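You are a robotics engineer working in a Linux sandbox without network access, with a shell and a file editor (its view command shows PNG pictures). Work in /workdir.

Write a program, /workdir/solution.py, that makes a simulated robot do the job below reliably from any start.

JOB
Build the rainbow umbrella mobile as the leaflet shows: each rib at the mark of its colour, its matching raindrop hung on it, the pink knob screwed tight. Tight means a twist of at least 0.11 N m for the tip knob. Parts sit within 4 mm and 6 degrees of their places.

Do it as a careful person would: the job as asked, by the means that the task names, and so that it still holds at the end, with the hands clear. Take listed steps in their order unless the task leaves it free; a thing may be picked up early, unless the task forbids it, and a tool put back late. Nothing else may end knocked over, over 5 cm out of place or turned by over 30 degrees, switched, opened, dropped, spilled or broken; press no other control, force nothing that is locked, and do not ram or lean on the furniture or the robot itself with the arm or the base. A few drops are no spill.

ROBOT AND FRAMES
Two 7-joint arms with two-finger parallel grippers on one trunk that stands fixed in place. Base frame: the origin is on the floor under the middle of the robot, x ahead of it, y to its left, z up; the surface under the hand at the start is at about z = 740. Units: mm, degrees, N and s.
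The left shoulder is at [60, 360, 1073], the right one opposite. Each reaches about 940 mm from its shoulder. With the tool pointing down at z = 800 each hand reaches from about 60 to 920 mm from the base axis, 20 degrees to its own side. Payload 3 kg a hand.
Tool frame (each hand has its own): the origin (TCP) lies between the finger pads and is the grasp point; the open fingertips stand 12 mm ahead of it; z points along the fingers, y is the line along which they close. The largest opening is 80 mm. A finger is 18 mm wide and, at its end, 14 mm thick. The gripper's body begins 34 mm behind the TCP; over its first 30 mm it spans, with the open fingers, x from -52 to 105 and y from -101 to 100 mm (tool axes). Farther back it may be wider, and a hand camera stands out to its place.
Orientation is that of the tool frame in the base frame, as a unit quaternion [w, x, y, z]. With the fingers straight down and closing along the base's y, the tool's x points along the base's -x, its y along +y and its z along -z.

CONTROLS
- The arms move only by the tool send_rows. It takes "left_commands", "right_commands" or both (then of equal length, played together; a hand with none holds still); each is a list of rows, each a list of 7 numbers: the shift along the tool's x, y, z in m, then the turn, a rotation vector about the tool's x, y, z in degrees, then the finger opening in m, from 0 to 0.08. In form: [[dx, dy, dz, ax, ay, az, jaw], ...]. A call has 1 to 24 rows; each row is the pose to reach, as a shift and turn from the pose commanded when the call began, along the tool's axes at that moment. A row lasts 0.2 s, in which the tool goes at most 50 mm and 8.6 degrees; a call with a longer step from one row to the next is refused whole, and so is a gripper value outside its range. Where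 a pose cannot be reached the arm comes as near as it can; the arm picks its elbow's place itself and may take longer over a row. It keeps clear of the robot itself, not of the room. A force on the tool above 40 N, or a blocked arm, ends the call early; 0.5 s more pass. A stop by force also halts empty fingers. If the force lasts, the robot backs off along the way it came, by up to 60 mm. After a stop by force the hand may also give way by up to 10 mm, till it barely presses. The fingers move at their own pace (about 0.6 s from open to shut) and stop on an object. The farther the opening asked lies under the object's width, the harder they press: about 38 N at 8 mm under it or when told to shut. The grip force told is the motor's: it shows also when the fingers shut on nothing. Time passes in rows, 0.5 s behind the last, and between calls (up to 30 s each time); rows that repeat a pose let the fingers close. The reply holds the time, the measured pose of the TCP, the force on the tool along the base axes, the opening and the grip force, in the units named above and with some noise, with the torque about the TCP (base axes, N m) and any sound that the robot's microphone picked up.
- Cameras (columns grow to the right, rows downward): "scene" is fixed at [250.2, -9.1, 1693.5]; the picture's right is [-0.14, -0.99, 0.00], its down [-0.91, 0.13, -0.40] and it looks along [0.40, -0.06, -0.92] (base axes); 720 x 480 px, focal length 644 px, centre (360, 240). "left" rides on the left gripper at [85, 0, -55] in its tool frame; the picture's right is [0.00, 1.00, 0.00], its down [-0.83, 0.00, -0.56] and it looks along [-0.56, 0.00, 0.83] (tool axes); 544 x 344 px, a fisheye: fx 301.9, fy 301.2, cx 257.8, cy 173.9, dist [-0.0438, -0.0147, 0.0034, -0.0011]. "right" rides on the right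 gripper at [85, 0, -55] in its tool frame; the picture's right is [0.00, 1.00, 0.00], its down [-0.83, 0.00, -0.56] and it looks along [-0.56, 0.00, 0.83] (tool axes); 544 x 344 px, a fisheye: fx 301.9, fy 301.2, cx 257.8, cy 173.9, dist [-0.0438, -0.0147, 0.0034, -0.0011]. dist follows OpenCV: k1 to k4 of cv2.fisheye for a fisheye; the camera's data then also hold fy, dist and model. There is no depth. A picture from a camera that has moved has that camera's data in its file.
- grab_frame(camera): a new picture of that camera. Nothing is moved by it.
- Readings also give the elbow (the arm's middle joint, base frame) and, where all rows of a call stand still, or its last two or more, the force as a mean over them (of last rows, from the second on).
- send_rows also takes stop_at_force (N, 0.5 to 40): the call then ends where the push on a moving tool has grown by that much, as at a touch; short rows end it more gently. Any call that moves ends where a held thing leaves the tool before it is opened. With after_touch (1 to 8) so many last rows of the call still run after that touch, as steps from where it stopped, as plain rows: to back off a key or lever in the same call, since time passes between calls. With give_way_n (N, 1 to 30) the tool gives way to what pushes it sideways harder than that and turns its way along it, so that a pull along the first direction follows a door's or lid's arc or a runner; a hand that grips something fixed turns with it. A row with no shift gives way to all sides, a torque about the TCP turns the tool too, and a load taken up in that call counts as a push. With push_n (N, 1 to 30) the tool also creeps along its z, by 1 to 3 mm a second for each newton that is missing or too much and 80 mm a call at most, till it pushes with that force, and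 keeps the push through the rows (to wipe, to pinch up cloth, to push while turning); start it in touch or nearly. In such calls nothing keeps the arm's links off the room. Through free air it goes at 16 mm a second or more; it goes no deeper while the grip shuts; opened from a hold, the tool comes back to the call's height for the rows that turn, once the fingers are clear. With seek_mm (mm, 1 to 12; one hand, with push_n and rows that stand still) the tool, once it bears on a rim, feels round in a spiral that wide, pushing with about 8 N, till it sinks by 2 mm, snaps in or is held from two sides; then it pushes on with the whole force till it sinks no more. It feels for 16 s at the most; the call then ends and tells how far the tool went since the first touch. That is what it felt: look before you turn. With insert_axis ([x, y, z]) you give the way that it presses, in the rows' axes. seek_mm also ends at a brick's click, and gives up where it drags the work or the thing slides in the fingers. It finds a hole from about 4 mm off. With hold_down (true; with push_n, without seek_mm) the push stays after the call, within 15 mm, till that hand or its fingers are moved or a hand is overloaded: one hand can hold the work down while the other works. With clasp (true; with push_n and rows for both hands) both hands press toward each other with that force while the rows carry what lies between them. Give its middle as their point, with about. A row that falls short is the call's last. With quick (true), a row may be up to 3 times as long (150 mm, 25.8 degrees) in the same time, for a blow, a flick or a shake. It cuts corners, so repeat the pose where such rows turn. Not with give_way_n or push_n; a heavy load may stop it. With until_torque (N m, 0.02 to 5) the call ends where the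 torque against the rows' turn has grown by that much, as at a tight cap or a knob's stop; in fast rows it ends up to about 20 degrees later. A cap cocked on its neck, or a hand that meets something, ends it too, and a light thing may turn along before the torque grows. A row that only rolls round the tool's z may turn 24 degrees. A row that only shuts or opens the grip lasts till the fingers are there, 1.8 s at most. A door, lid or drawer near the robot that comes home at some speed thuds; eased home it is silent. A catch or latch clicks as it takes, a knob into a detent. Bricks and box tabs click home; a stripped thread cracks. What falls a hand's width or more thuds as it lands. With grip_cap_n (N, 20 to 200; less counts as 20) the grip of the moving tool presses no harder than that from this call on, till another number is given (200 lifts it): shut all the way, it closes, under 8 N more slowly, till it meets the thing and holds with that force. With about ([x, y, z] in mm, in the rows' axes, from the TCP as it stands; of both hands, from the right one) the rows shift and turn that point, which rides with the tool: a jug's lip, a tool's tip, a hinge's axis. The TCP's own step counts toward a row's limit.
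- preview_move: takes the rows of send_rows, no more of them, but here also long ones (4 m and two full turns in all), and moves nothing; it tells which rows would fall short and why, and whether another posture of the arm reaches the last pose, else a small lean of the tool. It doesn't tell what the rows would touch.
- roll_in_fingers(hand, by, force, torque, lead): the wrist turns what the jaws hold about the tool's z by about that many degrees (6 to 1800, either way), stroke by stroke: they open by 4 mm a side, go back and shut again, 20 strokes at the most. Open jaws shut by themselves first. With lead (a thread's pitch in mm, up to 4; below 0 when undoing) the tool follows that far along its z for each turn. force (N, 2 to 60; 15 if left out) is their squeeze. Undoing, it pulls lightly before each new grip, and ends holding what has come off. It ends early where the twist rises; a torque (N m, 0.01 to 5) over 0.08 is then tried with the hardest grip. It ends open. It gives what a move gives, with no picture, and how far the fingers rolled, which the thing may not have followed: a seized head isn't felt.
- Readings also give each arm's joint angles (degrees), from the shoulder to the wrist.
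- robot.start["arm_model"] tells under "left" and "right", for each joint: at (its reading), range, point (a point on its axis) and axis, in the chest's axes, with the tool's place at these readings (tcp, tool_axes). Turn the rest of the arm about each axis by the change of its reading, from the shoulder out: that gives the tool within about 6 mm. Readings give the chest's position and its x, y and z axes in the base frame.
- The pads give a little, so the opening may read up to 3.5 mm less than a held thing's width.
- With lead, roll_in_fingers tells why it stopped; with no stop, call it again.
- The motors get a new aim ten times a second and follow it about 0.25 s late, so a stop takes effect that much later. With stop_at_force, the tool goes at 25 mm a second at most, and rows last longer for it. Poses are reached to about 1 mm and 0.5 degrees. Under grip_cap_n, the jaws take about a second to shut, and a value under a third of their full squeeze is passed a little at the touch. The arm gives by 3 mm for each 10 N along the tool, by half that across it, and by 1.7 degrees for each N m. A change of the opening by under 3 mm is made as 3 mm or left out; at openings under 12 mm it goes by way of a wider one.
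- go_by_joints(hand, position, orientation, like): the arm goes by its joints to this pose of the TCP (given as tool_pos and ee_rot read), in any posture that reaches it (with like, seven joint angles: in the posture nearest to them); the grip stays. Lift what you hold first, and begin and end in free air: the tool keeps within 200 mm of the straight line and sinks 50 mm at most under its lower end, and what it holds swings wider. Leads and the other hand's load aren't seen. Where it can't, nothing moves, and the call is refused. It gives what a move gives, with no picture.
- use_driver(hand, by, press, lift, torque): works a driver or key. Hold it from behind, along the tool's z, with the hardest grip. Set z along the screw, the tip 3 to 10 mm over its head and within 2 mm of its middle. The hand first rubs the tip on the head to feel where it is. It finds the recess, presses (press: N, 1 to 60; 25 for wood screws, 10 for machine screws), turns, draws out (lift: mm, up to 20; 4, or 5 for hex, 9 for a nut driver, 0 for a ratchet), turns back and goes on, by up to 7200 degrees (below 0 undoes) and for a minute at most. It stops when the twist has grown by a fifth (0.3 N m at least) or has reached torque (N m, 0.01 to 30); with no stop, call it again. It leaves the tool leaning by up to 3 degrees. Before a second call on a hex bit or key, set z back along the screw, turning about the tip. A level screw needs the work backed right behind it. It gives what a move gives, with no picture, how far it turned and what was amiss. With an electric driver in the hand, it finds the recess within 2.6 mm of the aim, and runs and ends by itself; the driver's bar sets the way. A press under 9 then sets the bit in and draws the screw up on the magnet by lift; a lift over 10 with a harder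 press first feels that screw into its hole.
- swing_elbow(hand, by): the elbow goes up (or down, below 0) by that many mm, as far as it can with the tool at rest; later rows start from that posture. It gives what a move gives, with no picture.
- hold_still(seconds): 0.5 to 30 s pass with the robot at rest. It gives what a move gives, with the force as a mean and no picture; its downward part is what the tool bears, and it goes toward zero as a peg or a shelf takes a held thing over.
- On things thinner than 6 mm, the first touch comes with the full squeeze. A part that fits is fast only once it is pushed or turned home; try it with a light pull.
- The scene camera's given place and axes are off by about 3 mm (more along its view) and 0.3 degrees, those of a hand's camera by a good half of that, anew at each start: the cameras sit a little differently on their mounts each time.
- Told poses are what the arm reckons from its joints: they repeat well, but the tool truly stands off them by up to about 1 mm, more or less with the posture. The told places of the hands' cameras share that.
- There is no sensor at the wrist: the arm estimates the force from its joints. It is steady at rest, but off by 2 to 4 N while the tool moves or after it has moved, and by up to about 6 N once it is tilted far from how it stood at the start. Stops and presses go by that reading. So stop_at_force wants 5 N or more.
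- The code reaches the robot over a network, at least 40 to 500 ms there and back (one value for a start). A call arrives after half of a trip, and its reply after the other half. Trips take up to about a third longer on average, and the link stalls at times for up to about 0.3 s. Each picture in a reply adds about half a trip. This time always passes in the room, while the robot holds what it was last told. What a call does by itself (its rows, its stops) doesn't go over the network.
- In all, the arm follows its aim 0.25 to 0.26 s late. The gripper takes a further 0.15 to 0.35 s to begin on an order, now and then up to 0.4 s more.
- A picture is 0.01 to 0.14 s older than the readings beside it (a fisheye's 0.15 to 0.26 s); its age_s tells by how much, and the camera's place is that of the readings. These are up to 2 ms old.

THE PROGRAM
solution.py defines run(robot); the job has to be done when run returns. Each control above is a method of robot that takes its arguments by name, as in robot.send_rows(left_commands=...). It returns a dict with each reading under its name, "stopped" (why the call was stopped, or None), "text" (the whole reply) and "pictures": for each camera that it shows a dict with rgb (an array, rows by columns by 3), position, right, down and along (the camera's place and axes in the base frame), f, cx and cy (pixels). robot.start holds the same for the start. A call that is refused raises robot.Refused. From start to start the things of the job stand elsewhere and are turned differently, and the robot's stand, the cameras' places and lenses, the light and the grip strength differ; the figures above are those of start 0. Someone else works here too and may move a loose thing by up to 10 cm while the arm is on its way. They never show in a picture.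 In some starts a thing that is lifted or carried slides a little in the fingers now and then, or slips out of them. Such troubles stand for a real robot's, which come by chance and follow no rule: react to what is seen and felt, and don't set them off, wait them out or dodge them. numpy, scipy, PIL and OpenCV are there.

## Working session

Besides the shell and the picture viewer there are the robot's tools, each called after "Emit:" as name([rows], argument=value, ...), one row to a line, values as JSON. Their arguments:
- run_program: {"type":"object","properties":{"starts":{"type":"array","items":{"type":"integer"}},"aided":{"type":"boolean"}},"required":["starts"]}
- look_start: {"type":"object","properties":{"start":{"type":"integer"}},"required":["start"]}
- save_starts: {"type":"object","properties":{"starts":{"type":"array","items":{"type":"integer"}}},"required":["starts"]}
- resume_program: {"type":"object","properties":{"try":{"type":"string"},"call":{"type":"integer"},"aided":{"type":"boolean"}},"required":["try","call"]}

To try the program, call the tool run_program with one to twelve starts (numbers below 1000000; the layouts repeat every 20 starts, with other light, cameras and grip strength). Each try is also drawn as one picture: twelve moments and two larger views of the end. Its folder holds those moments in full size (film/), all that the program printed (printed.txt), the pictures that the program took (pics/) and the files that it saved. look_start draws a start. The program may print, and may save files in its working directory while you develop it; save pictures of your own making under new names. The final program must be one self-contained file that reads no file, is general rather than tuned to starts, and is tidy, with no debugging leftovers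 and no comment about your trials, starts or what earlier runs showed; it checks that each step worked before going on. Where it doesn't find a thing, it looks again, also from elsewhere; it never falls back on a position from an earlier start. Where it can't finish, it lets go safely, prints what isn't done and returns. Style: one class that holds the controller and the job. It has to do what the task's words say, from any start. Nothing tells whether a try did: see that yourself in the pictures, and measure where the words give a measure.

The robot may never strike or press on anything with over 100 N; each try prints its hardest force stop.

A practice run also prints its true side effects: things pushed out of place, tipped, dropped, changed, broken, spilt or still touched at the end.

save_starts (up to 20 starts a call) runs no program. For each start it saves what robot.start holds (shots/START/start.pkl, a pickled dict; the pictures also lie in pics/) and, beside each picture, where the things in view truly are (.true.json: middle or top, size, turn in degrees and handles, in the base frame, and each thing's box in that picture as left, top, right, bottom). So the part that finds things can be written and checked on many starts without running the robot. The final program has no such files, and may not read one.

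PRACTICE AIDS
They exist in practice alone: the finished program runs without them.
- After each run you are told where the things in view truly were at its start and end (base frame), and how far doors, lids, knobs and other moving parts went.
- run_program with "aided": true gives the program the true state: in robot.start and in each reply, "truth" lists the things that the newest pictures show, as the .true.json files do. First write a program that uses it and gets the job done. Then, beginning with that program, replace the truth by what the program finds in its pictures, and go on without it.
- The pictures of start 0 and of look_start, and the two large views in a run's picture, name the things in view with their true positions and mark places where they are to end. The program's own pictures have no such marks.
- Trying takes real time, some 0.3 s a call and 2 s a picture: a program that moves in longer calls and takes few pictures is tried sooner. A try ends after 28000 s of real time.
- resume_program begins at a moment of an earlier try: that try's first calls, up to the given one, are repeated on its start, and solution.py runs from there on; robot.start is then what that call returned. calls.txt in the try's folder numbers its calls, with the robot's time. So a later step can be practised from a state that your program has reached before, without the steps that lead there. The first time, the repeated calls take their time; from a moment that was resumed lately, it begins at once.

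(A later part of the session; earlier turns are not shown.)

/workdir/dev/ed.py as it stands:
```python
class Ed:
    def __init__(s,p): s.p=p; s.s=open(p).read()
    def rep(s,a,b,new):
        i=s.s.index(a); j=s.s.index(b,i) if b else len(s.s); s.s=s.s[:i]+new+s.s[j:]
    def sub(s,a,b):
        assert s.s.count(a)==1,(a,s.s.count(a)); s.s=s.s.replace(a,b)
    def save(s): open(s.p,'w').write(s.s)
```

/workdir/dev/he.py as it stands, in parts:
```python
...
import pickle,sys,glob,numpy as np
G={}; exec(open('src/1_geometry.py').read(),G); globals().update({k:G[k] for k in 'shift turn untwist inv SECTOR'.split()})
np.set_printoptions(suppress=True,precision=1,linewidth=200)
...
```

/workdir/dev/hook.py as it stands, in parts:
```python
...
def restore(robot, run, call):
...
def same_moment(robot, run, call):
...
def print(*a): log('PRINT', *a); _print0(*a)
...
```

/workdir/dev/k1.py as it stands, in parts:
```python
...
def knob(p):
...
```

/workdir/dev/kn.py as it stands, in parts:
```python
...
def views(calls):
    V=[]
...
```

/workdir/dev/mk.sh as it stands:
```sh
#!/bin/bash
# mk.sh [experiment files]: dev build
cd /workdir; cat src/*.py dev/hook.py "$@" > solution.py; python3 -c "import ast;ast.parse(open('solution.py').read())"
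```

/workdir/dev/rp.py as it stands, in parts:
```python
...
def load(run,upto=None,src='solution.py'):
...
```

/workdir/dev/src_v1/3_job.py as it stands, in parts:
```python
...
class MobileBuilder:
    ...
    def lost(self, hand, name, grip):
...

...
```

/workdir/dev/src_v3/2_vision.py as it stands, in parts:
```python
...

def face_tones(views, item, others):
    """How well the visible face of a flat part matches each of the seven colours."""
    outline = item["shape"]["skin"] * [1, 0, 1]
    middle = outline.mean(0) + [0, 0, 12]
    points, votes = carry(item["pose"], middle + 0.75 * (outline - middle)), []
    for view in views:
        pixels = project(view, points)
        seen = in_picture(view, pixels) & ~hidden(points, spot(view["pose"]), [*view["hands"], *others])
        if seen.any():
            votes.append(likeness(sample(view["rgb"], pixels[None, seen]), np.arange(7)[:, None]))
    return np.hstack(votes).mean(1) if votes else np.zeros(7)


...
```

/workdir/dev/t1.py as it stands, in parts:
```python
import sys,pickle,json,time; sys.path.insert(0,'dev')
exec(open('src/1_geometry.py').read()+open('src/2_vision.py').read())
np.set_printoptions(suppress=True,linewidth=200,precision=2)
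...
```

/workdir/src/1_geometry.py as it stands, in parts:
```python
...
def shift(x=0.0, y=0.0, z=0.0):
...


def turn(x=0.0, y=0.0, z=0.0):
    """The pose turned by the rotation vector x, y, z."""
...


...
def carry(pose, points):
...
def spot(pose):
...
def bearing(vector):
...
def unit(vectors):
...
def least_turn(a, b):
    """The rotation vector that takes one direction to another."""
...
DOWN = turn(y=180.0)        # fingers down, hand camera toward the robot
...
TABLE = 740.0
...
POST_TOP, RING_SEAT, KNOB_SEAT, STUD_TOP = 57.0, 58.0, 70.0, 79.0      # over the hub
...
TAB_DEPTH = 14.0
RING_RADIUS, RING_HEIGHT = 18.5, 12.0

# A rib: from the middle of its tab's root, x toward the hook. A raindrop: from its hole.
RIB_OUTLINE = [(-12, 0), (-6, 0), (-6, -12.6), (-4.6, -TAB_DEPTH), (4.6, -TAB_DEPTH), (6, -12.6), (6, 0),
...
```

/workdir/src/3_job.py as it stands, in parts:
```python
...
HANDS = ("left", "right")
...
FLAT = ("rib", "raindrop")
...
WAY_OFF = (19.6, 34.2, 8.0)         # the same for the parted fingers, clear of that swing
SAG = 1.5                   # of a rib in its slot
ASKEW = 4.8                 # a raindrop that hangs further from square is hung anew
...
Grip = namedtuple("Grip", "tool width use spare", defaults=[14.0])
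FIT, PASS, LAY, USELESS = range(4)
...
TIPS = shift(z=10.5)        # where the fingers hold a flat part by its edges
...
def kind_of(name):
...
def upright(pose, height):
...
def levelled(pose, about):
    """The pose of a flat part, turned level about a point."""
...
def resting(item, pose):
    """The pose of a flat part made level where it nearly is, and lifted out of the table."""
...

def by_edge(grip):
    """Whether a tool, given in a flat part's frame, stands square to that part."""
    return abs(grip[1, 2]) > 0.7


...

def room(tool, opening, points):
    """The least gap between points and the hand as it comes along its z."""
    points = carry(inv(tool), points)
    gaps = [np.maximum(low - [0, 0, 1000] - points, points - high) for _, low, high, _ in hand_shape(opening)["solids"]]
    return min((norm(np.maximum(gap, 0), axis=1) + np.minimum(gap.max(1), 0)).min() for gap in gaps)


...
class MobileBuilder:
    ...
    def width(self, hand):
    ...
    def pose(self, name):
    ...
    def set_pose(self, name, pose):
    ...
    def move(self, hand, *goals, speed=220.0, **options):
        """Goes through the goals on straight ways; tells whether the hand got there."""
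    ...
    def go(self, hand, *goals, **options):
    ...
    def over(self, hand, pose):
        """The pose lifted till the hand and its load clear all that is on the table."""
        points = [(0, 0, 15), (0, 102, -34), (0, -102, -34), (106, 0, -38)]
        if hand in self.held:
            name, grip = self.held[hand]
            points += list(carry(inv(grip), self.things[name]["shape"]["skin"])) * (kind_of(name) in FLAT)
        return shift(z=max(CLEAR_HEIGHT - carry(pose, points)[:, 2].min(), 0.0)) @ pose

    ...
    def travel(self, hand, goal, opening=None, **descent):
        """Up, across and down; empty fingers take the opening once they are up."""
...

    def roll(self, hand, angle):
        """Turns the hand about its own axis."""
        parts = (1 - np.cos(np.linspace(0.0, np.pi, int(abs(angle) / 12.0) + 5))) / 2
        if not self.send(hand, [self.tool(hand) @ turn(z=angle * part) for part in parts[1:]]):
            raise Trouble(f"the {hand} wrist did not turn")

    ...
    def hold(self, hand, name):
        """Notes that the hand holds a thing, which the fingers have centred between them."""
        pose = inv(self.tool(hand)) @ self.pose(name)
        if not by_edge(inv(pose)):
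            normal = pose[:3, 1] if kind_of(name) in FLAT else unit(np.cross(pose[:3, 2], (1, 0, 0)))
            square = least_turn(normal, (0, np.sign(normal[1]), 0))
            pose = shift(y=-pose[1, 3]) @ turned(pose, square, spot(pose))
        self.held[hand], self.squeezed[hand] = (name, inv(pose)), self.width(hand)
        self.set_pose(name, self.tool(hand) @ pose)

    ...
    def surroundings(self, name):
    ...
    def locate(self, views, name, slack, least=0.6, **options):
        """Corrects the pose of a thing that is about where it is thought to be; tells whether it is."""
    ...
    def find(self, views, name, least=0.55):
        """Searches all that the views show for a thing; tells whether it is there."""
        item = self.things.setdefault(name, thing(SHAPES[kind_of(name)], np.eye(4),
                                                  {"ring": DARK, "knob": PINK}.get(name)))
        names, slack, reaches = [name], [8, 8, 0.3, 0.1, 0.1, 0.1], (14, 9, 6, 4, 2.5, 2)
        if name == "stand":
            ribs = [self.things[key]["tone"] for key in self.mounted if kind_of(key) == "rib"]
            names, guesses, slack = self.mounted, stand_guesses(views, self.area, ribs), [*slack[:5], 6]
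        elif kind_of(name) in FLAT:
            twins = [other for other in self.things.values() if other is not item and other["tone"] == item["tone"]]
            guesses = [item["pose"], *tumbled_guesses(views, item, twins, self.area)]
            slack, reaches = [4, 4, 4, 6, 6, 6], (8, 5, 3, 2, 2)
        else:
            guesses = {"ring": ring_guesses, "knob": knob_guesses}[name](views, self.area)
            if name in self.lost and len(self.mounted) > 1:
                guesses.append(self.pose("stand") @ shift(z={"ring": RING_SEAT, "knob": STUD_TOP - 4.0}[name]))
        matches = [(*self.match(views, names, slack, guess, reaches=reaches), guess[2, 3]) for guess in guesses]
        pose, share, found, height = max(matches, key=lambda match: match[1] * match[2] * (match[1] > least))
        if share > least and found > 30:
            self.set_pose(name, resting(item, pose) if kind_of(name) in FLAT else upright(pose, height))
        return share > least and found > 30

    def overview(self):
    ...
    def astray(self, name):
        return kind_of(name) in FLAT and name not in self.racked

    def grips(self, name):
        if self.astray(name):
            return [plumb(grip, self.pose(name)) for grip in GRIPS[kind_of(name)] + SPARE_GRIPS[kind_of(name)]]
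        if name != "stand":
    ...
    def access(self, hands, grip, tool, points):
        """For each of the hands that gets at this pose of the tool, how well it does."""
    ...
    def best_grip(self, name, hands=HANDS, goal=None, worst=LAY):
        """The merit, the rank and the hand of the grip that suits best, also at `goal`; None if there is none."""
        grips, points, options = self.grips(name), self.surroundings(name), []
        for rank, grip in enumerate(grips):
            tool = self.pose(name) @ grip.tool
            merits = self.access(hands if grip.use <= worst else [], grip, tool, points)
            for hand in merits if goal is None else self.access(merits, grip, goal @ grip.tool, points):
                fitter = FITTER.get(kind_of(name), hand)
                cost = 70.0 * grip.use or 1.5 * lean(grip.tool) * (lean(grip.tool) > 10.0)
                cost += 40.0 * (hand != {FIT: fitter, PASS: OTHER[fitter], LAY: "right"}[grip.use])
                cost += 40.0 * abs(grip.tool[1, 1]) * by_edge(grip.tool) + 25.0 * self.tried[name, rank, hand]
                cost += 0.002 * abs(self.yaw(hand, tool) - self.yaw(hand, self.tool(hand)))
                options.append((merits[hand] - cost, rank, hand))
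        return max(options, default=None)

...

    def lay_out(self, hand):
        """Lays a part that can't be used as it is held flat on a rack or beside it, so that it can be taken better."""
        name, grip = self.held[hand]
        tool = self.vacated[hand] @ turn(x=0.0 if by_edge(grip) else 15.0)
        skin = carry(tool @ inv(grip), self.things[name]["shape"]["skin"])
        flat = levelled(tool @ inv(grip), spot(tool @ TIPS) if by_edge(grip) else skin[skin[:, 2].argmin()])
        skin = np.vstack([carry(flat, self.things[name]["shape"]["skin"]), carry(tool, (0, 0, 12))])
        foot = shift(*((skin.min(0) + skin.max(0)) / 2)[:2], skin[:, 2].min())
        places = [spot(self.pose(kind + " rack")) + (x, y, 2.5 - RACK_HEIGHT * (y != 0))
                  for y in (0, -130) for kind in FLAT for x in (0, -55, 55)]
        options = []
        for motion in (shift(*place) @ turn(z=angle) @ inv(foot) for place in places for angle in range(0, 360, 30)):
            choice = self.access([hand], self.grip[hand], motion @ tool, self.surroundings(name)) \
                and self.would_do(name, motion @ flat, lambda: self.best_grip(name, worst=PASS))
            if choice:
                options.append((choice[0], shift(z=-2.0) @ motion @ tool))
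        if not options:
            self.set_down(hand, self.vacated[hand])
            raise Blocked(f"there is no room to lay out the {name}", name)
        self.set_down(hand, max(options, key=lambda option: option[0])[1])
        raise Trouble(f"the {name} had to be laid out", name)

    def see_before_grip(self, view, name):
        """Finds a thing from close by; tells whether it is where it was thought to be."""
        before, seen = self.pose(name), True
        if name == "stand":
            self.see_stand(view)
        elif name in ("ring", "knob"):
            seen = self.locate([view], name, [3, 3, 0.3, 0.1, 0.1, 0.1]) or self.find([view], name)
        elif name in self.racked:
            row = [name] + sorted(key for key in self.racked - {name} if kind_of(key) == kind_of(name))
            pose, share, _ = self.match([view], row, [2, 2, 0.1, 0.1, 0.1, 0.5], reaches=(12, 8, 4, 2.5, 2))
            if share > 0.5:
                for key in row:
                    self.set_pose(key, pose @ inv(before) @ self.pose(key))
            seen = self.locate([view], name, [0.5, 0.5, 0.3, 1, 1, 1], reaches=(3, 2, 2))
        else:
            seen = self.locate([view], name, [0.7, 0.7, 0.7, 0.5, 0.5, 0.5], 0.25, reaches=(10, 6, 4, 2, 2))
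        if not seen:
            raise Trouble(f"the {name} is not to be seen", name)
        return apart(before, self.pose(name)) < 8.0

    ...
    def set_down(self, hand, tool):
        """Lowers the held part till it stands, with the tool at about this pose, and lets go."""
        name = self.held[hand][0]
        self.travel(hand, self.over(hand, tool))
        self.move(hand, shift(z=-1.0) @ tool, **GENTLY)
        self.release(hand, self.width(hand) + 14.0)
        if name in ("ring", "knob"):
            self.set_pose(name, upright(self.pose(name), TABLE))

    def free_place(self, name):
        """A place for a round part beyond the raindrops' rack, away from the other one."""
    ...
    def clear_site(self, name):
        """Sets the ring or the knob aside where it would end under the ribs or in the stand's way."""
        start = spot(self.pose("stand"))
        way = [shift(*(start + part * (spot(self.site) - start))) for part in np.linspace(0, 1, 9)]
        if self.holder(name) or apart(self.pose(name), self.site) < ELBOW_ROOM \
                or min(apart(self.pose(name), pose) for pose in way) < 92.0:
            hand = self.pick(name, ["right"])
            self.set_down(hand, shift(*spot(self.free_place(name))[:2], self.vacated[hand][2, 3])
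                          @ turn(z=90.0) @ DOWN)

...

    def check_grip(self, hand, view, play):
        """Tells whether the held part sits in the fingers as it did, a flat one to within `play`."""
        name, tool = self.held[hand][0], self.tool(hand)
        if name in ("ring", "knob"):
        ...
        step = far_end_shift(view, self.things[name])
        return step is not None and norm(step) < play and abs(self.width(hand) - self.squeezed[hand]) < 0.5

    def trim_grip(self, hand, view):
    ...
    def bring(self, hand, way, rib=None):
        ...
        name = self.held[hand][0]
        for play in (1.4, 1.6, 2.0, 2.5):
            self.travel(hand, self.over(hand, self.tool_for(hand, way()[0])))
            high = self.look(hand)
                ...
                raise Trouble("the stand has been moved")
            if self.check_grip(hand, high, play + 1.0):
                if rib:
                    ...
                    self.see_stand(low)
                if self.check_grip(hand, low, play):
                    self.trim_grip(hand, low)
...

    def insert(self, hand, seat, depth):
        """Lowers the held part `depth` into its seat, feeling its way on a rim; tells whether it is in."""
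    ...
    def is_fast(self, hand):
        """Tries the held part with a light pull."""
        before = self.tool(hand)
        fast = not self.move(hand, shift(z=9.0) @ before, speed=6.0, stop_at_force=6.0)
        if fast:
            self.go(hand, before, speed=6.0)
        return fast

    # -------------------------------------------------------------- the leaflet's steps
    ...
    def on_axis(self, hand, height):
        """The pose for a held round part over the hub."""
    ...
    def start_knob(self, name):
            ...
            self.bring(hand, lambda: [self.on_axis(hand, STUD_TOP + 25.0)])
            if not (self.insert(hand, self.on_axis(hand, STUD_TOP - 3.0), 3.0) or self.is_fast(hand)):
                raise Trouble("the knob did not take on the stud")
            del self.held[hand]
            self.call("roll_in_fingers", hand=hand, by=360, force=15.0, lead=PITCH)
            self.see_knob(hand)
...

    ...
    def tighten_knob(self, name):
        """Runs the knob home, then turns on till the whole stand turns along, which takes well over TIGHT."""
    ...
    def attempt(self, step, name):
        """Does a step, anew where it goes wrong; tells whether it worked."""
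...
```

View /workdir/v/a.png

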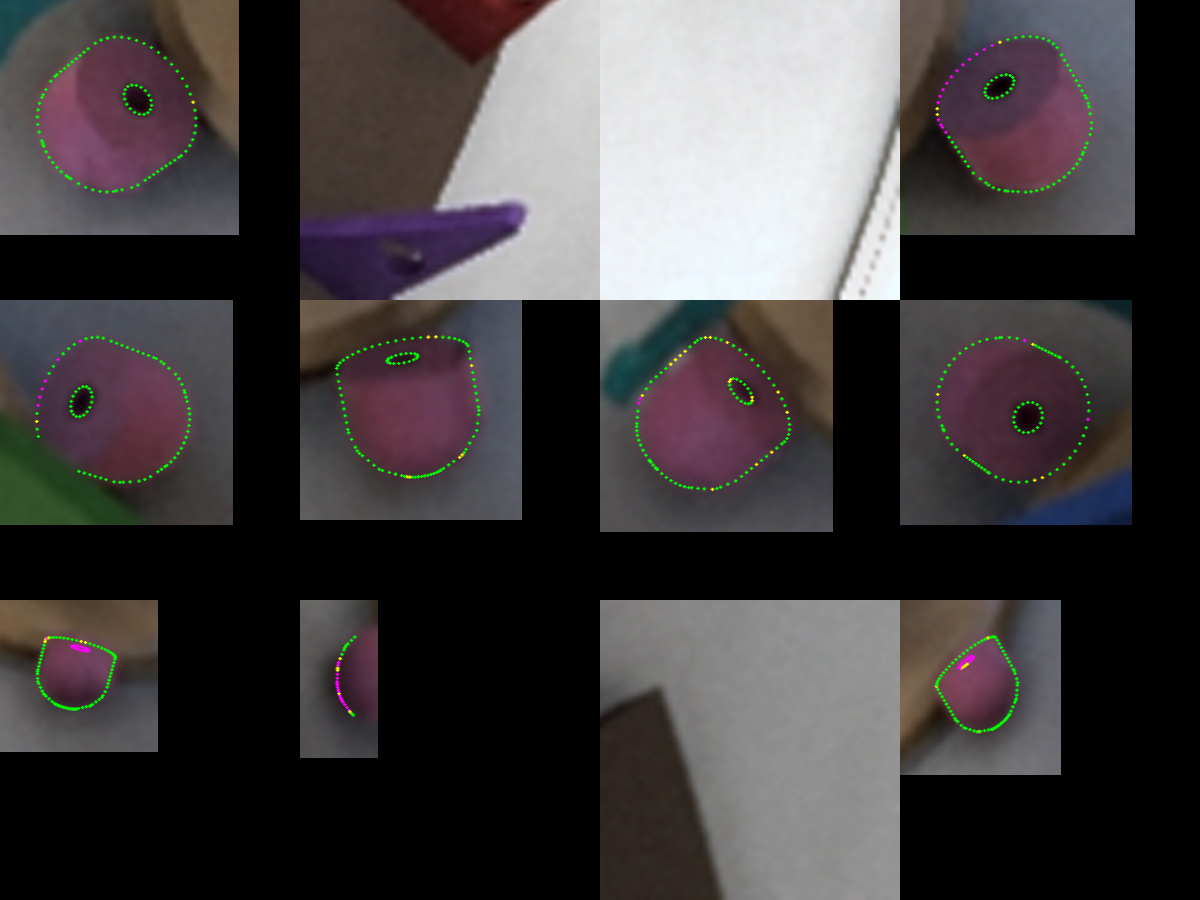

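```bash
cd /workdir && python3 - <<'E'
import sys; sys.path.insert(0,'dev')
from ed import Ed
e=Ed('src/1_geometry.py')
e.sub('''RING_RADIUS, RING_HEIGHT = 18.5, 12.0
''','''RING_RADIUS, RING_HEIGHT = 18.5, 12.0
KNOB_MIDDLE = shift(z=10.5)
''')
e.save()
e=Ed('src/2_vision.py')
e.sub('''def face_tones(''','''def toppled_guesses(guesses):
    """The knob at the same places, lying on its side or its head."""
    return [guess @ shift(z=13.0) @ turn(z=angle) @ turn(y=tilt) @ inv(KNOB_MIDDLE)
            for guess in guesses for angle in range(0, 360, 60) for tilt in (100, 150)]


def face_tones(''')
e.save()
e=Ed('src/3_job.py')
e.sub('''SAG = 1.5 ''','''CAMERA_DOWN, CAMERA_UP = -22.0, 42.0        # how far a hand can lean just over the table
SAG = 1.5 ''')
e.sub('''def by_edge(grip):''','''def settled(knob):
    """The knob's pose with its y level, and upright where it nearly is."""
    tilt = np.degrees(np.arccos(min(knob[2, 2], 1.0)))
    return upright(knob @ KNOB_MIDDLE @ turn(y=-90), (knob @ KNOB_MIDDLE)[2, 3]) @ turn(y=tilt * (tilt > 35.0)) \\
        @ inv(KNOB_MIDDLE)


def by_edge(grip):''')
e.sub('''def room(tool''','''def toppled_grips(knob):
    """Grips across a toppled knob from which the hand can turn it the most toward upright."""
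    middle = shift(*spot(knob @ KNOB_MIDDLE)) @ turn(z=bearing(knob[:3, 2]))
    return [Grip(inv(knob) @ middle @ turn(z=side) @ DOWN @ turn(y=tilt) @ shift(z=-5.0), 25.0, LAY)
            for side, tilt in ((180, CAMERA_DOWN), (0, CAMERA_UP))]


def room(tool''')
e.sub('''    return upright(knob @ KNOB_MIDDLE @ turn(y=-90), (knob @ KNOB_MIDDLE)[2, 3]) @ turn(y=tilt * (tilt > 35.0)) \\
        @ inv(KNOB_MIDDLE)
''','''    middle = shift(*spot(knob @ KNOB_MIDDLE)) @ turn(z=bearing(knob[:3, 2]))
    return middle @ turn(y=tilt * (tilt > 35.0)) @ inv(KNOB_MIDDLE)
''')
e.sub('''    def roll(self, hand, angle):''','''    def roll(self, hand, angle, **options):''')
e.sub('''for part in parts[1:]]):''','''for part in parts[1:]], **options):''')
e.sub('''unit(np.cross(pose[:3, 2], (1, 0, 0)))''','''unit((0, 1, 0) - pose[1, 2] * pose[:3, 2])''')
e.sub('''STUD_TOP - 4.0}[name]))
''','''STUD_TOP - 4.0}[name]))
            if name in self.lost and name == "knob":
                guesses, slack = guesses + toppled_guesses(guesses[:3]), [8, 8, 8, 25, 25, 0.1]
''')
e.sub('''            self.set_pose(name, resting(item, pose) if kind_of(name) in FLAT else upright(pose, height))
''','''            self.set_pose(name, resting(item, pose) if kind_of(name) in FLAT
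                          else settled(pose) if name == "knob" else upright(pose, height))
''')
e.sub('''        return kind_of(name) in FLAT and name not in self.racked

    def grips(self, name):
        if self.astray(name):
''','''        if name == "knob":
            return self.pose(name)[2, 2] < 0.8
        return kind_of(name) in FLAT and name not in self.racked

    def grips(self, name):
        if self.astray(name) and name == "knob":
            return toppled_grips(self.pose(name))
        if self.astray(name):
''')
e.rep('    def lay_out(self, hand):','        foot = shift(','''    def lay_out(self, hand):
        """Lays a part that can't be used as it is held on a rack or beside it, so that it can be taken better."""
        name, grip = self.held[hand]
        skin = self.things[name]["shape"]["skin"]
        if name == "knob":
            tool = min((self.vacated[hand] @ turn(y=way * (CAMERA_UP - CAMERA_DOWN)) for way in (-1, 1)), key=lean)
            laid, worst = tool @ inv(grip), LAY
        else:
            tool = self.vacated[hand] @ turn(x=0.0 if by_edge(grip) else 15.0)
            points = carry(tool @ inv(grip), skin)
            laid = levelled(tool @ inv(grip), spot(tool @ TIPS) if by_edge(grip) else points[points[:, 2].argmin()])
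            worst = PASS
        skin = np.vstack([carry(laid, skin), carry(tool, (0, 0, 12))])
''')
e.sub('motion @ flat, lambda: self.best_grip(name, worst=PASS))','motion @ laid, lambda: self.best_grip(name, worst=worst))')
e.sub('''        elif name in ("ring", "knob"):
            seen = self.locate([view], name, [3, 3, 0.3, 0.1, 0.1, 0.1]) or self.find([view], name)
        elif name in self.racked:
''','''        elif self.astray(name):
            seen = self.locate([view], name, [0.7, 0.7, 0.7, 0.5, 0.5, 0.5], 0.25, reaches=(10, 6, 4, 2, 2))
        elif name in self.racked:
''')
e.sub('''        else:
            seen = self.locate([view], name, [0.7, 0.7, 0.7, 0.5, 0.5, 0.5], 0.25, reaches=(10, 6, 4, 2, 2))
''','''        else:
            seen = self.locate([view], name, [3, 3, 0.3, 0.1, 0.1, 0.1]) or self.find([view], name)
''')
e.sub('''        name = self.held[hand][0]
        self.travel(hand, self.over(hand, tool))
''','''        name, grip = self.held[hand]
        self.travel(hand, self.over(hand, tool))
''')
e.sub('''        if name in ("ring", "knob"):
            self.set_pose(name, upright(self.pose(name), TABLE))
''','''        self.set_pose(name, tool @ inv(grip))
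''')
e.sub('''shift(*spot(self.free_place(name))[:2], self.vacated[hand][2, 3])
                          @ turn(z=90.0) @ DOWN)''','''shift(*spot(self.free_place(name))[:2], TABLE + self.held[hand][1][2, 3])
                          @ turn(z=90.0) @ DOWN)''')
e.sub('''    def check_grip(self, hand, view, play):
        """Tells whether the held part sits in the fingers as it did, a flat one to within `play`."""
''','''    def check_grip(self, hand, view, play, trusted):
        """Tells whether the held part sits in the fingers as it did, a flat one to within `play`.

        A sheen may hide a flat part's far end, which passes only where the grip is `trusted`.
        """
''')
e.sub('''        return step is not None and norm(step) < play and abs(self.width(hand) - self.squeezed[hand]) < 0.5
''','''        return (trusted if step is None else norm(step) < play) and abs(self.width(hand) - self.squeezed[hand]) < 0.5
''')
e.sub('for play in (1.4, 1.6, 2.0, 2.5):','for gauged, play in enumerate((1.4, 1.6, 2.0, 2.5)):')
e.sub('high, play + 1.0):','high, play + 1.0, gauged > 1):')
e.sub('low, play):','low, play, gauged > 1):')
e.sub('''        fast = not self.move(hand, shift(z=9.0) @ before, speed=6.0, stop_at_force=6.0)
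        if fast:
            self.go(hand, before, speed=6.0)
        return fast
''','''        fast = not self.move(hand, shift(z=6.0) @ before, speed=6.0, stop_at_force=10.0) \\
            or self.readings[hand + "_ft_force"][2] < -4.5
        self.go(hand, before, speed=6.0)
        return fast
''')
e.sub('''            if not (self.insert(hand, self.on_axis(hand, STUD_TOP - 3.0), 3.0) or self.is_fast(hand)):
''','''            self.insert(hand, self.on_axis(hand, STUD_TOP - 3.0), 3.0)
            self.roll(hand, 100.0, push_n=4.0)
            if not self.is_fast(hand):
''')
e.save()
E
awk 'length>120' src/*.py
cat > dev/x14.py <<'E'

def experiment(robot):
    for call in (227, 236):
        if same_moment(robot, '044_start709', call): break
    b = restore(robot, '044_start709', call); h = 'right'
    if call == 227:
        b.bring = lambda *a: None; b.pick_for_stand = lambda n: h
        b.start_knob('knob'); b.tighten_knob('knob')
    else:
        b.lost.add('knob'); b.troubled = True
        b.attempt(b.start_knob, 'knob') and b.attempt(b.tighten_knob, 'knob')
    b.attempt(b.leave, 'hands')
E
dev/mk.sh dev/x14.py
```

```text
(no output)
```

Emit:
resume_program(try="044_start709", call=227)

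```text
start 709: the program ran to its end; ended at 508 s after 16 calls; force stops 0; side effects: none; picture: runs/048_start709/film.png
truly, at the start (base frame, mm): mobile stand middle [647.0, -72.0, 824.0], turned 136.0 degrees; umbrella rib middle [545.0, 183.0, 779.0], turned 90.0 degrees; raindrop pendant middle [650.0, -287.0, 784.0], turned -90.0 degrees; umbrella rib middle [650.0, 183.0, 779.0], turned 90.0 degrees; raindrop pendant middle [714.0, -287.0, 784.0], turned -90.0 degrees; umbrella rib middle [755.0, 183.0, 779.0], turned 90.0 degrees; raindrop pendant middle [554.0, -223.0, 784.0], turned -90.0 degrees; umbrella rib middle [615.0, 183.0, 779.0], turned 90.0 degrees; raindrop pendant middle [618.0, -223.0, 784.0], turned -90.0 degrees; umbrella rib middle [720.0, 183.0, 779.0], turned 90.0 degrees; raindrop pendant middle [682.0, -223.0, 784.0], turned -90.0 degrees; umbrella rib middle [580.0, 183.0, 779.0], turned 90.0 degrees; raindrop pendant middle [746.0, -223.0, 784.0], turned -90.0 degrees; umbrella rib middle [685.0, 183.0, 779.0], turned 90.0 degrees; raindrop pendant middle [586.0, -287.0, 784.0], turned -90.0 degrees; crown ring middle [797.0, 49.0, 746.0], turned -55.0 degrees
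truly, at the end (base frame, mm): mobile stand middle [559.0, -35.0, 824.0], turned 133.0 degrees; umbrella rib middle [536.0, -93.0, 849.0], turned -112.0 degrees; raindrop pendant middle [650.0, -287.0, 784.0], turned -90.0 degrees; umbrella rib middle [590.0, -90.0, 849.0], turned -60.0 degrees; raindrop pendant middle [714.0, -287.0, 784.0], turned -90.0 degrees; umbrella rib middle [621.0, -44.0, 849.0], turned -9.0 degrees; raindrop pendant middle [554.0, -223.0, 784.0], turned -90.0 degrees; umbrella rib middle [605.0, 7.0, 849.0], turned 43.0 degrees; raindrop pendant middle [618.0, -223.0, 784.0], turned -90.0 degrees; umbrella rib middle [555.0, 27.0, 849.0], turned 94.0 degrees; raindrop pendant middle [682.0, -223.0, 784.0], turned -90.0 degrees; umbrella rib middle [508.0, 0.0, 849.0], turned 145.0 degrees; raindrop pendant middle [746.0, -223.0, 784.0], turned -90.0 degrees; umbrella rib middle [500.0, -54.0, 849.0], turned -163.0 degrees; raindrop pendant middle [586.0, -287.0, 784.0], turned -90.0 degrees; crown ring middle [559.0, -35.0, 893.0], turned 179.0 degrees
knob: there is no way to take the knob
```

Emit:
resume_program(try="044_start709", call=236)

```text
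start 709: the program ran to its end; ended at 521 s after 11 calls; force stops 0; side effects: none; picture: runs/049_start709/film.png
truly, at the start (base frame, mm): mobile stand middle [647.0, -72.0, 824.0], turned 136.0 degrees; umbrella rib middle [545.0, 183.0, 779.0], turned 90.0 degrees; raindrop pendant middle [650.0, -287.0, 784.0], turned -90.0 degrees; umbrella rib middle [650.0, 183.0, 779.0], turned 90.0 degrees; raindrop pendant middle [714.0, -287.0, 784.0], turned -90.0 degrees; umbrella rib middle [755.0, 183.0, 779.0], turned 90.0 degrees; raindrop pendant middle [554.0, -223.0, 784.0], turned -90.0 degrees; umbrella rib middle [615.0, 183.0, 779.0], turned 90.0 degrees; raindrop pendant middle [618.0, -223.0, 784.0], turned -90.0 degrees; umbrella rib middle [720.0, 183.0, 779.0], turned 90.0 degrees; raindrop pendant middle [682.0, -223.0, 784.0], turned -90.0 degrees; umbrella rib middle [580.0, 183.0, 779.0], turned 90.0 degrees; raindrop pendant middle [746.0, -223.0, 784.0], turned -90.0 degrees; umbrella rib middle [685.0, 183.0, 779.0], turned 90.0 degrees; raindrop pendant middle [586.0, -287.0, 784.0], turned -90.0 degrees; crown ring middle [797.0, 49.0, 746.0], turned -55.0 degrees
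truly, at the end (base frame, mm): mobile stand middle [560.0, -35.0, 824.0], turned 133.0 degrees; umbrella rib middle [537.0, -93.0, 849.0], turned -112.0 degrees; raindrop pendant middle [650.0, -287.0, 784.0], turned -90.0 degrees; umbrella rib middle [591.0, -89.0, 849.0], turned -60.0 degrees; raindrop pendant middle [714.0, -287.0, 784.0], turned -90.0 degrees; umbrella rib middle [621.0, -45.0, 849.0], turned -9.0 degrees; raindrop pendant middle [554.0, -223.0, 784.0], turned -90.0 degrees; umbrella rib middle [606.0, 7.0, 849.0], turned 42.0 degrees; raindrop pendant middle [618.0, -223.0, 784.0], turned -90.0 degrees; umbrella rib middle [555.0, 27.0, 849.0], turned 94.0 degrees; raindrop pendant middle [682.0, -223.0, 784.0], turned -90.0 degrees; umbrella rib middle [508.0, 1.0, 849.0], turned 145.0 degrees; raindrop pendant middle [746.0, -223.0, 784.0], turned -90.0 degrees; umbrella rib middle [500.0, -54.0, 849.0], turned -163.0 degrees; raindrop pendant middle [586.0, -287.0, 784.0], turned -90.0 degrees; crown ring middle [560.0, -35.0, 893.0], turned 179.0 degrees
knob: there is no way to take the knob
```

```bash
cd /workdir && dev/L 048_start709 '#1 ' '#22 ' 170; echo; grep -v "^   fit" runs/049_start709/log.txt | sed "s/{'hand.*like': \[[^]]*\]}//" | cut -c1-130 | grep -v picture | head -150
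```

```text
#1 send r 2 p [560.6 -35.4 948.3] F [0.1 0.7 2.3] w 33.0 t 448.6 
 text: heard: thud
#2 send r 6 p [560.2 -35.9 977.8] F [ 0.6 1.1 -0.9] w 33.0 t 450.4 
#3 send r 3 p [560.1 -35.9 977.7] F [ 0.5 1.1 -0.9] w 33.0 t 451.9 
#4 send r 19 p [527.8 -10.6 966.2] F [2.2 0.7 0.6] w 79.9 t 456.4 
#5 picture right
#6 send r 12 p [529.8 -61.6 964.1] F [0.6 1.9 1.8] w 79.9 t 459.6 
#7 picture right
#8 send r 12 p [581.1 -68.2 965.3] F [0.4 1.1 0.6] w 79.9 t 462.9 
#9 picture right
#10 send r 12 p [595.9 -19.3 964.9] F [-1. 0.4 0.8] w 79.9 t 466.1 
#11 go_b r 0 p [595.7 -19.2 965.4] F [0.1 0.9 0.6] w 79.9 t 467.4 
#12 picture right
PRINT knob: there is no way to take the knob
===== leave hands
#13 send r 14 p [ 609.3 -201.4 988.7] F [0.7 3.2 0.4] w 79.9 t 501.1 
#14 send r 13 p [ 619.7 -356.6 1009.6] F [ 0.8 1.5 -0.2] w 79.9 t 504.3 
#15 go_b r 0 p [ 619.3 -356.2 1009.8] F [-0.2 1.3 0.3] w 79.9 t 505.8 
#16 send r 6 p [ 470.2 -356.5 1079.4] F [1.1 1.9 0. ] w 79.9 t 507.6 

===== start_knob knob
#1 send r 18  p [526.9 -10.9 965. ] F [ 1.8  0.4 -0.2] M -0.16 w 79.9 t 484.8 
#3 send r 12  p [529.6 -62.1 965. ] F [1.9 2.  0.1] M -0.08 w 79.9 t 488.1 
#5 send r 12  p [581.6 -68.1 965.1] F [-0.5  1.4  0.7] M -0.13 w 79.9 t 491.4 
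#7 send r 12  p [596.  -18.7 964.9] F [0.2 0.3 0.6] M -0.04 w 79.9 t 494.6 
PRINT knob: there is no way to take the knob
===== leave hands
#9 send r 14  p [ 609.3 -201.3  988.9] F [1.  1.8 0.6] M -0.19 w 79.9 t 516.1 
#10 send r 13  p [ 621.2 -356.9 1009.5] F [-0.1  1.5  0.5] M -0.02 w 79.9 t 519.3 
#11 send r 6  p [ 469.4 -356.2 1080. ] F [1.1 0.5 1.5] M -0.17 w 79.9 t 521.2 
```

```bash
cd /workdir && python3 - <<'E'
import sys; sys.path.insert(0,'dev')
from ed import Ed
e=Ed('src/3_job.py')
e.sub('''    """Grips across a toppled knob from which the hand can turn it the most toward upright."""
''','''    """Grips across a toppled knob about which the hand can turn it toward upright."""
''')
e.sub('''            for side, tilt in ((180, CAMERA_DOWN), (0, CAMERA_UP))]''','''            for side in (0, 180) for tilt in np.linspace(CAMERA_DOWN, CAMERA_UP, 7)]''')
e.sub('''            tool = min((self.vacated[hand] @ turn(y=way * (CAMERA_UP - CAMERA_DOWN)) for way in (-1, 1)), key=lean)
''','''            tool = DOWN @ turn(y=CAMERA_UP if grip[2, 0] > 0 else CAMERA_DOWN)
''')
e.sub('''                cost += 0.002 * abs(''','''                cost += 3.0 * norm(least_turn(grip.tool[:3, 2], (0, 0, -1))) * (name == "knob")
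                cost += 0.002 * abs(''')
e.save()
E
cat > dev/kn2.py <<'E'
from kn import *
b,V=views([238,240,242,244]); t=time.time()
print(b.find(V,'knob'),time.time()-t); p=b.pose('knob'); print(spot(p@KNOB_MIDDLE),bearing(p[:3,2]),np.degrees(np.arccos(p[2,2])))
def rep():
    for g in b.grips('knob'):
        tool=p@g.tool; print('yaw %.0f'%bearing(tool[:3,0]),'camup %.0f'%np.degrees(np.arcsin(tool[2,0])),'g20 %.2f'%g.tool[2,0],b.access(HANDS,g,tool,b.surroundings('knob')))
    print(b.best_grip('knob'))
b.set_pose('stand',shift(90,-50)@b.pose('stand')); rep()
E
python3 dev/kn2.py; python3 - <<'E'
import pickle
r=pickle.load(open('/workdir/runs/048_start709/rec.pkl','rb'))[0][2]; print(list(r)); print(r.get('pictures',{}).keys(), r.get('clock'))
E
```

```text
True 2.1942269802093506
[566.01  45.93 753.54] 71.23662270440357 134.50473174750138
yaw -109 camup -22 g20 -0.40 {}
yaw -109 camup -11 g20 -0.56 {}
yaw -109 camup -1 g20 -0.70 {}
yaw -109 camup 10 g20 -0.82 {}
yaw -109 camup 21 g20 -0.91 {}
yaw -109 camup 31 g20 -0.97 {'left': np.float64(-43.77154045681532), 'right': np.float64(-43.73201573351897)}
yaw -109 camup 42 g20 -1.00 {}
yaw 71 camup -22 g20 0.92 {}
yaw 71 camup -11 g20 0.84 {}
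yaw 71 camup -1 g20 0.72 {}
yaw 71 camup 10 g20 0.58 {}
yaw 71 camup 21 g20 0.42 {}
yaw 71 camup 31 g20 0.24 {}
yaw 71 camup 42 g20 0.06 {}
(np.float64(-493.5101008582236), 5, 'right')
['stopped', 'text', 'clock', 'left_tool_pos', 'left_ee_rot', 'left_ft_force', 'left_moment', 'left_grip_width', 'left_grip_force', 'left_joint angles', 'left_elbow', 'right_tool_pos', 'right_ee_rot', 'right_ft_force', 'right_moment', 'right_grip_width', 'right_grip_force', 'right_joint angles', 'right_elbow', 'chest position', 'chest axes', 'taken', 'pictures', 'arm_model']
dict_keys(['right']) 446.9
```

```bash
cd /workdir && python3 - <<'E'
s=open('dev/x14.py').read()
s=s.replace("""    for call in (227, 236):
        if same_moment(robot, '044_start709', call): break
""","""    call = 227 if robot.start['clock'] < 460 else 236
""")
open('dev/x14.py','w').write(s)
E
dev/mk.sh dev/x14.py
```

```text
(no output)
```

Emit:
resume_program(try="044_start709", call=227)

```text
start 709: the program crashed; ended at 707 s after 51 calls; force stops 0; side effects: none; picture: runs/050_start709/film.png
truly, at the start (base frame, mm): mobile stand middle [647.0, -72.0, 824.0], turned 136.0 degrees; umbrella rib middle [545.0, 183.0, 779.0], turned 90.0 degrees; raindrop pendant middle [650.0, -287.0, 784.0], turned -90.0 degrees; umbrella rib middle [650.0, 183.0, 779.0], turned 90.0 degrees; raindrop pendant middle [714.0, -287.0, 784.0], turned -90.0 degrees; umbrella rib middle [755.0, 183.0, 779.0], turned 90.0 degrees; raindrop pendant middle [554.0, -223.0, 784.0], turned -90.0 degrees; umbrella rib middle [615.0, 183.0, 779.0], turned 90.0 degrees; raindrop pendant middle [618.0, -223.0, 784.0], turned -90.0 degrees; umbrella rib middle [720.0, 183.0, 779.0], turned 90.0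 degrees; raindrop pendant middle [682.0, -223.0, 784.0], turned -90.0 degrees; umbrella rib middle [580.0, 183.0, 779.0], turned 90.0 degrees; raindrop pendant middle [746.0, -223.0, 784.0], turned -90.0 degrees; umbrella rib middle [685.0, 183.0, 779.0], turned 90.0 degrees; raindrop pendant middle [586.0, -287.0, 784.0], turned -90.0 degrees; crown ring middle [797.0, 49.0, 746.0], turned -55.0 degrees
truly, at the end (base frame, mm): mobile stand middle [560.0, -37.0, 824.0], turned -55.0 degrees; umbrella rib middle [590.0, 17.0, 850.0], turned 61.0 degrees; raindrop pendant middle [650.0, -287.0, 784.0], turned -90.0 degrees; umbrella rib middle [536.0, 21.0, 850.0], turned 112.0 degrees; raindrop pendant middle [714.0, -287.0, 784.0], turned -90.0 degrees; umbrella rib middle [500.0, -20.0, 850.0], turned 164.0 degrees; raindrop pendant middle [554.0, -223.0, 784.0], turned -90.0 degrees; umbrella rib middle [508.0, -72.0, 850.0], turned -145.0 degrees; raindrop pendant middle [618.0, -223.0, 784.0], turned -90.0 degrees; umbrella rib middle [555.0, -99.0, 850.0], turned -94.0 degrees; raindrop pendant middle [682.0, -223.0, 784.0], turned -90.0 degrees; umbrella rib middle [605.0, -79.0, 850.0], turned -43.0 degrees; raindrop pendant middle [746.0, -223.0, 784.0], turned -90.0 degrees; umbrella rib middle [621.0, -28.0, 850.0], turned 9.0 degrees; raindrop pendant middle [586.0, -287.0, 784.0], turned -90.0 degrees; crown ring middle [560.0, -37.0, 892.0], turned -13.0 degrees
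Traceback (most recent call last):
  File "solution.py", line 1852, in run
    finally: _finish()
             ~~~~~~~^^
  File "solution.py", line 1842, in _finish
    with open('states.pkl', 'wb') as f: _pk.dump(_STATES, f)
                                        ~~~~~~~~^^^^^^^^^^^^
AttributeError: Can't get local object 'experiment.<locals>.<lambda>'
```

Emit:
resume_program(try="044_start709", call=236)

```text
start 709: the program ran to its end; ended at 706 s after 92 calls; force stops 0; side effects: none; picture: runs/051_start709/film.png
truly, at the start (base frame, mm): mobile stand middle [647.0, -72.0, 824.0], turned 136.0 degrees; umbrella rib middle [545.0, 183.0, 779.0], turned 90.0 degrees; raindrop pendant middle [650.0, -287.0, 784.0], turned -90.0 degrees; umbrella rib middle [650.0, 183.0, 779.0], turned 90.0 degrees; raindrop pendant middle [714.0, -287.0, 784.0], turned -90.0 degrees; umbrella rib middle [755.0, 183.0, 779.0], turned 90.0 degrees; raindrop pendant middle [554.0, -223.0, 784.0], turned -90.0 degrees; umbrella rib middle [615.0, 183.0, 779.0], turned 90.0 degrees; raindrop pendant middle [618.0, -223.0, 784.0], turned -90.0 degrees; umbrella rib middle [720.0, 183.0, 779.0], turned 90.0 degrees; raindrop pendant middle [682.0, -223.0, 784.0], turned -90.0 degrees; umbrella rib middle [580.0, 183.0, 779.0], turned 90.0 degrees; raindrop pendant middle [746.0, -223.0, 784.0], turned -90.0 degrees; umbrella rib middle [685.0, 183.0, 779.0], turned 90.0 degrees; raindrop pendant middle [586.0, -287.0, 784.0], turned -90.0 degrees; crown ring middle [797.0, 49.0, 746.0], turned -55.0 degrees
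truly, at the end (base frame, mm): mobile stand middle [522.0, -87.0, 824.0], turned 135.0 degrees; umbrella rib middle [502.0, -146.0, 849.0], turned -109.0 degrees; raindrop pendant middle [650.0, -287.0, 784.0], turned -90.0 degrees; umbrella rib middle [555.0, -140.0, 849.0], turned -58.0 degrees; raindrop pendant middle [714.0, -287.0, 784.0], turned -90.0 degrees; umbrella rib middle [584.0, -94.0, 849.0], turned -6.0 degrees; raindrop pendant middle [554.0, -223.0, 784.0], turned -90.0 degrees; umbrella rib middle [566.0, -43.0, 849.0], turned 45.0 degrees; raindrop pendant middle [618.0, -223.0, 784.0], turned -90.0 degrees; umbrella rib middle [515.0, -25.0, 849.0], turned 97.0 degrees; raindrop pendant middle [682.0, -223.0, 784.0], turned -90.0 degrees; umbrella rib middle [469.0, -54.0, 849.0], turned 148.0 degrees; raindrop pendant middle [746.0, -223.0, 784.0], turned -90.0 degrees; umbrella rib middle [463.0, -108.0, 849.0], turned -160.0 degrees; raindrop pendant middle [586.0, -287.0, 784.0], turned -90.0 degrees; crown ring middle [522.0, -87.0, 893.0], turned -179.0 degrees
knob: the stand was in the way of the knob
knob: the knob had to be laid out
knob: the knob has slipped out
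knob: there is no way to take the knob
```

```bash
cd /workdir && dev/L 050_start709 '#1 ' '#14 ' 170; echo; dev/L 051_start709 '#8 ' 'leave' 110 | grep -v picture | head -120
```

```text
#1 send r 7 f8 p [559.9 -35.5 927.7] F [0.4 0.3 1.8] w 25.1 t 449.1 
#2 send r 3 p [559.4 -34.1 927.8] F [ 1. -0.1 1.2] w 25.1 t 450.4 
#3 send r 3 p [560.4 -34.6 927.9] F [1.1 1.2 1.3] w 25.1 t 451.9 
#4 send r 11 f7 p [559.5 -34.7 921.8] F [-1.1 1.7 1.7] w 25.1 t 454.5 STOP the force on the tool changed by as much as was asked; the
#5 send r 4 {'push_n': 10.0, 'seek_mm': 4.0, 'insert_axis': [-0.005653102354959218, -0.00022004290836713123, 0.9999839968793915]} p [557.8 -34.4 918.8] F [ 0.9 0. 13.2] w
 text: the right tool went since the first touch: [-1.2, 0.0, -1.3]
#6 send r 12 {'push_n': 4.0} p [557.8 -35.2 918.3] F [1.2 0.8 4.9] w 25.1 t 474.7 
#7 send r 7 f10 p [556.2 -35.3 918.3] F [ 0.8 0.9 -7.3] w 25.1 t 476.8 
#8 send r 4 p [557.9 -34.7 918.4] F [ 0.7 0.5 -9.5] w 25.1 t 478.2 
#9 roll r 0 {'hand': 'right', 'by': 360, 'force': 15.0, 'lead': 1.2} p [558. -35. 917.5] F [0.4 1.1 1. ] w 38.9 t 505.4 
 text: fingers rolled: 360.0 | strokes: 3
#10 send r 2 p [558. -35. 917.5] F [0.4 1.2 0.9] w 41.9 t 506.5 
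#11 send r 6 p [557.7 -35.2 963.2] F [ 0.8 0.9 -1.3] w 41.9 t 508.3 
#12 send r 11 p [557.8 -35.2 962.7] F [0.7 1. 0.2] w 41.9 t 511.2 
#13 send r 4 p [559.6 -35.2 959.9] F [0. 0.6 0.7] w 41.9 t 512.6 
#14 picture right

#9 send r 4 p [560.8 -35.2 963. ] F [0.5 2.9 0.4] w 18.8 t 505.6 
#11 send r 13 f8 p [560.1 -35.1 912.5] F [-0.8 0.7 2.4] w 18.8 t 509.3 
#12 send r 2 p [560. -34.8 912.5] F [-0.5 1.7 2.3] w 5.3 t 510.7 
#13 send r 4 p [560.1 -34.9 916. ] F [-0.8 1.2 -8.7] w 5.3 t 512.2 
#14 send r 15 f10 p [521.4 -86.6 922. ] F [ 1.1 0.8 -9.2] w 5.3 t 515.8 
#15 send r 5 p [521.8 -86.6 914.6] F [-0.3 0.3 -7.3] w 5.3 t 517.5 
#16 send r 2 p [521.2 -86.5 914.5] F [1.3 0.9 0.6] w 29.4 t 518.9 
#17 send r 7 p [521.2 -86.8 974.5] F [1.1 1.4 1.1] w 29.4 t 521.0 
PRINT knob: the stand was in the way of the knob
#19 send r 13 p [ 575.7 -233.2 993.2] F [1.2 2.8 1. ] w 29.4 t 524.6 
#20 send r 12 p [ 620.3 -356.6 1009.6] F [-0.1 2. 0.4] w 29.4 t 527.7 
#21 send r 6 p [ 469.7 -355.9 1080.1] F [0.8 0.3 1.1] w 29.4 t 529.7 
#22 send l 14 p [ 481.5 169.4 1041.2] F [-1.1 0.5 -1.4] w 79.9 t 533.2 
#23 send l 13 p [600.6 24.1 964.3] F [-0.9 0.1 -0.5] w 79.9 t 536.4 
#25 send l 12 p [585.1 72.4 965.1] F [ 0.4 -1.1 -0.7] w 79.9 t 539.7 
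#26 go_b l 0 p [585.4 72.1 965.5] F [ 0. 0.2 -1.4] w 79.9 t 541.1 
#28 send l 12 p [533.8 66.2 964.7] F [ 2. -0.7 -0.3] w 79.9 t 544.4 
#30 send l 12 p [531.6 14.1 965.1] F [-0.3 1. -0.2] w 79.9 t 547.7 
#32 send l 10 p [ 490.2 340.3 1059.7] F [ 0.8 -1.7 -0.3] w 79.9 t 553.2 
#33 go_b l 0 p [ 490. 339.9 1059.7] F [ 0.9 -1. 0.8] w 79.9 t 554.7 
#34 send l 6 p [ 339.7 340.6 1129.6] F [ 1.8 0. -1. ] w 79.9 t 556.5 
#35 send r 16 p [574.3 71.3 957.9] F [-1. 0.5 -0.3] w 39.3 t 560.4 
#36 send r 17 f8 p [573.4 71.3 876.1] F [0.8 1.2 1.5] w 39.3 t 564.4 
#37 send r 17 f8 p [572.1 71.5 798.3] F [ 0.4 -0.5 2.2] w 39.3 t 568.5 
#39 send r 13 f8 p [567. 45.3 755.6] F [-0.3 1.9 1.7] w 39.3 t 571.9 
#40 send r 2 p [566.9 45.4 755.6] F [-0.1 1.8 1.8] w 25.1 t 573.4 
#41 send r 7 p [566.3 44.7 957.9] F [-0.7 0.4 0.3] w 25.1 t 581.8 
#42 send r 17 p [597.7 186. 959.3] F [ 1.2 -1.4 2.4] w 25.1 t 585.8 
#43 go_b r 0 p [597.6 186. 959.4] F [0.8 0.7 1.3] w 25.1 t 587.3 
#44 send r 20 f8 p [598.3 185.6 862.9] F [0.8 0.5 2.8] w 25.1 t 591.9 
#45 send r 19 f8 p [597.9 185.1 776.6] F [1.2 2.1 2.5] w 25.1 t 596.4 
#46 send r 2 p [597.9 185. 776.5] F [1.3 2. 2.6] w 38.9 t 597.8 
PRINT knob: the knob had to be laid out
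#47 send r 2 p [597.9 185. 776.5] F [1.3 2.1 2.5] w 47.2 t 599.3 
#48 send r 6 p [607.5 180. 804.4] F [1.6 1. 0.1] w 47.2 t 601.1 
#49 send r 15 p [607.7 179.2 958.8] F [1.2 0.4 0.2] w 47.2 t 604.8 
#50 go_b r 0 p [608.1 179.3 958.5] F [1.2 0.7 1.1] w 47.2 t 605.8 
#51 send r 12 p [ 613.8 -114. 986.5] F [1.8 1.8 1.7] w 47.2 t 608.8 
#52 send r 11 p [ 619.7 -356.4 1010.7] F [-0.9 2.5 0.5] w 47.2 t 611.7 
#53 go_b r 0 p [ 619.8 -356.9 1010.4] F [ 1. 1.3 -0.2] w 47.2 t 613.3 
#54 send r 6 p [ 469.2 -355.5 1079.6] F [ 1. 1. -0.7] w 47.2 t 615.1 
#55 send l 13 p [ 505.2 251.3 1039.9] F [-0.8 0.9 0.5] w 79.9 t 618.4 
#56 send l 12 p [643.9 175.8 964.8] F [-0.9 -0.9 0.7] w 79.9 t 621.4 
#57 go_b l 0 p [643.5 175.8 965. ] F [ 0.3 -0.9 -1. ] w 79.9 t 622.9 
#59 send l 12 p [617.1 218.6 964.6] F [ 0.1 -0.9 -0.2] w 79.9 t 626.1 
#61 send l 12 p [569.2 201. 965.4] F [ 1.8 -0.5 -0.7] w 79.9 t 629.4 
#63 send l 12 p [579.6 149.6 965.2] F [ 0.8 0.5 -2.1] w 79.9 t 632.6 
#64 go_b l 0 p [579.5 149.4 965.5] F [ 0.2 -0.2 -1.5] w 79.9 t 634.1 
#66 send l 9 p [ 489.3 340.2 1059.6] F [ 0.5 -1.4 -0.2] w 79.9 t 640.1 
#67 send l 6 p [ 340.3 340.3 1130.4] F [ 0.2 -1.1 -0.4] w 79.9 t 642.0 
#68 send r 16 p [565.5 199.1 958.5] F [-1.1 2.7 -1.1] w 38.9 t 645.9 
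#69 go_b r 0 p [565.7 199.5 958.7] F [-1.6 3.1 -1.3] w 38.9 t 647.2 
#70 send r 15 f8 p [566.3 198.8 886.4] F [0.3 1.3 2.5] w 38.9 t 650.8 
#71 send r 15 f8 p [567. 198.4 820.5] F [0.1 1.3 1.7] w 38.9 t 654.5 
#73 send r 12 f8 p [582.3 187.8 773.9] F [0.4 0.6 2.1] w 38.9 t 657.7 
#74 send r 2 p [582.2 187.9 773.9] F [0.3 0.5 2.1] w 24.8 t 659.2 
#75 send r 7 p [583.2 188.4 958.7] F [ 0.3 2.4 -1.3] w 24.8 t 665.3 
#76 send r 13 p [615.9 153.9 958.1] F [-2. 1.7 -0.2] w 0.0 t 667.2 STOP the held thing left the tool; the comm
 text: heard: thud
PRINT knob: the knob has slipped out
#77 send r 14 p [ 619.6 -356.6 1010.8] F [0.9 1.5 0.6] w 0.0 t 670.8 
#78 send r 6 p [ 469.8 -356.4 1079.6] F [0.2 2. 1.2] w 0.0 t 672.7 
#79 send l 13 p [ 509.2 240.2 1044. ] F [ 0.3 -1.2 -0.1] w 79.9 t 675.9 
#80 send l 13 p [665.4 148.4 964.9] F [-1.1 -0.2 0.1] w 79.9 t 679.1 
#81 go_b l 0 p [665.6 148.3 964.8] F [ 0. -0.2 -0.9] w 79.9 t 680.5 
#83 send l 12 p [639.9 193.1 965.2] F [ 1.5 -0.5 -0.7] w 79.9 t 683.7 
#85 send l 12 p [590.9 174.9 964.8] F [ 1. -0.3 -0.2] w 79.9 t 687.0 
#86 go_b l 0 p [591. 175.2 964.8] F [ 0.6 0. -0.7] w 79.9 t 688.4 
#88 send l 12 p [600.2 124. 964.6] F [-0.1 0.3 -0.7] w 79.9 t 691.6 
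PRINT knob: there is no way to take the knob
===== leave hands
```

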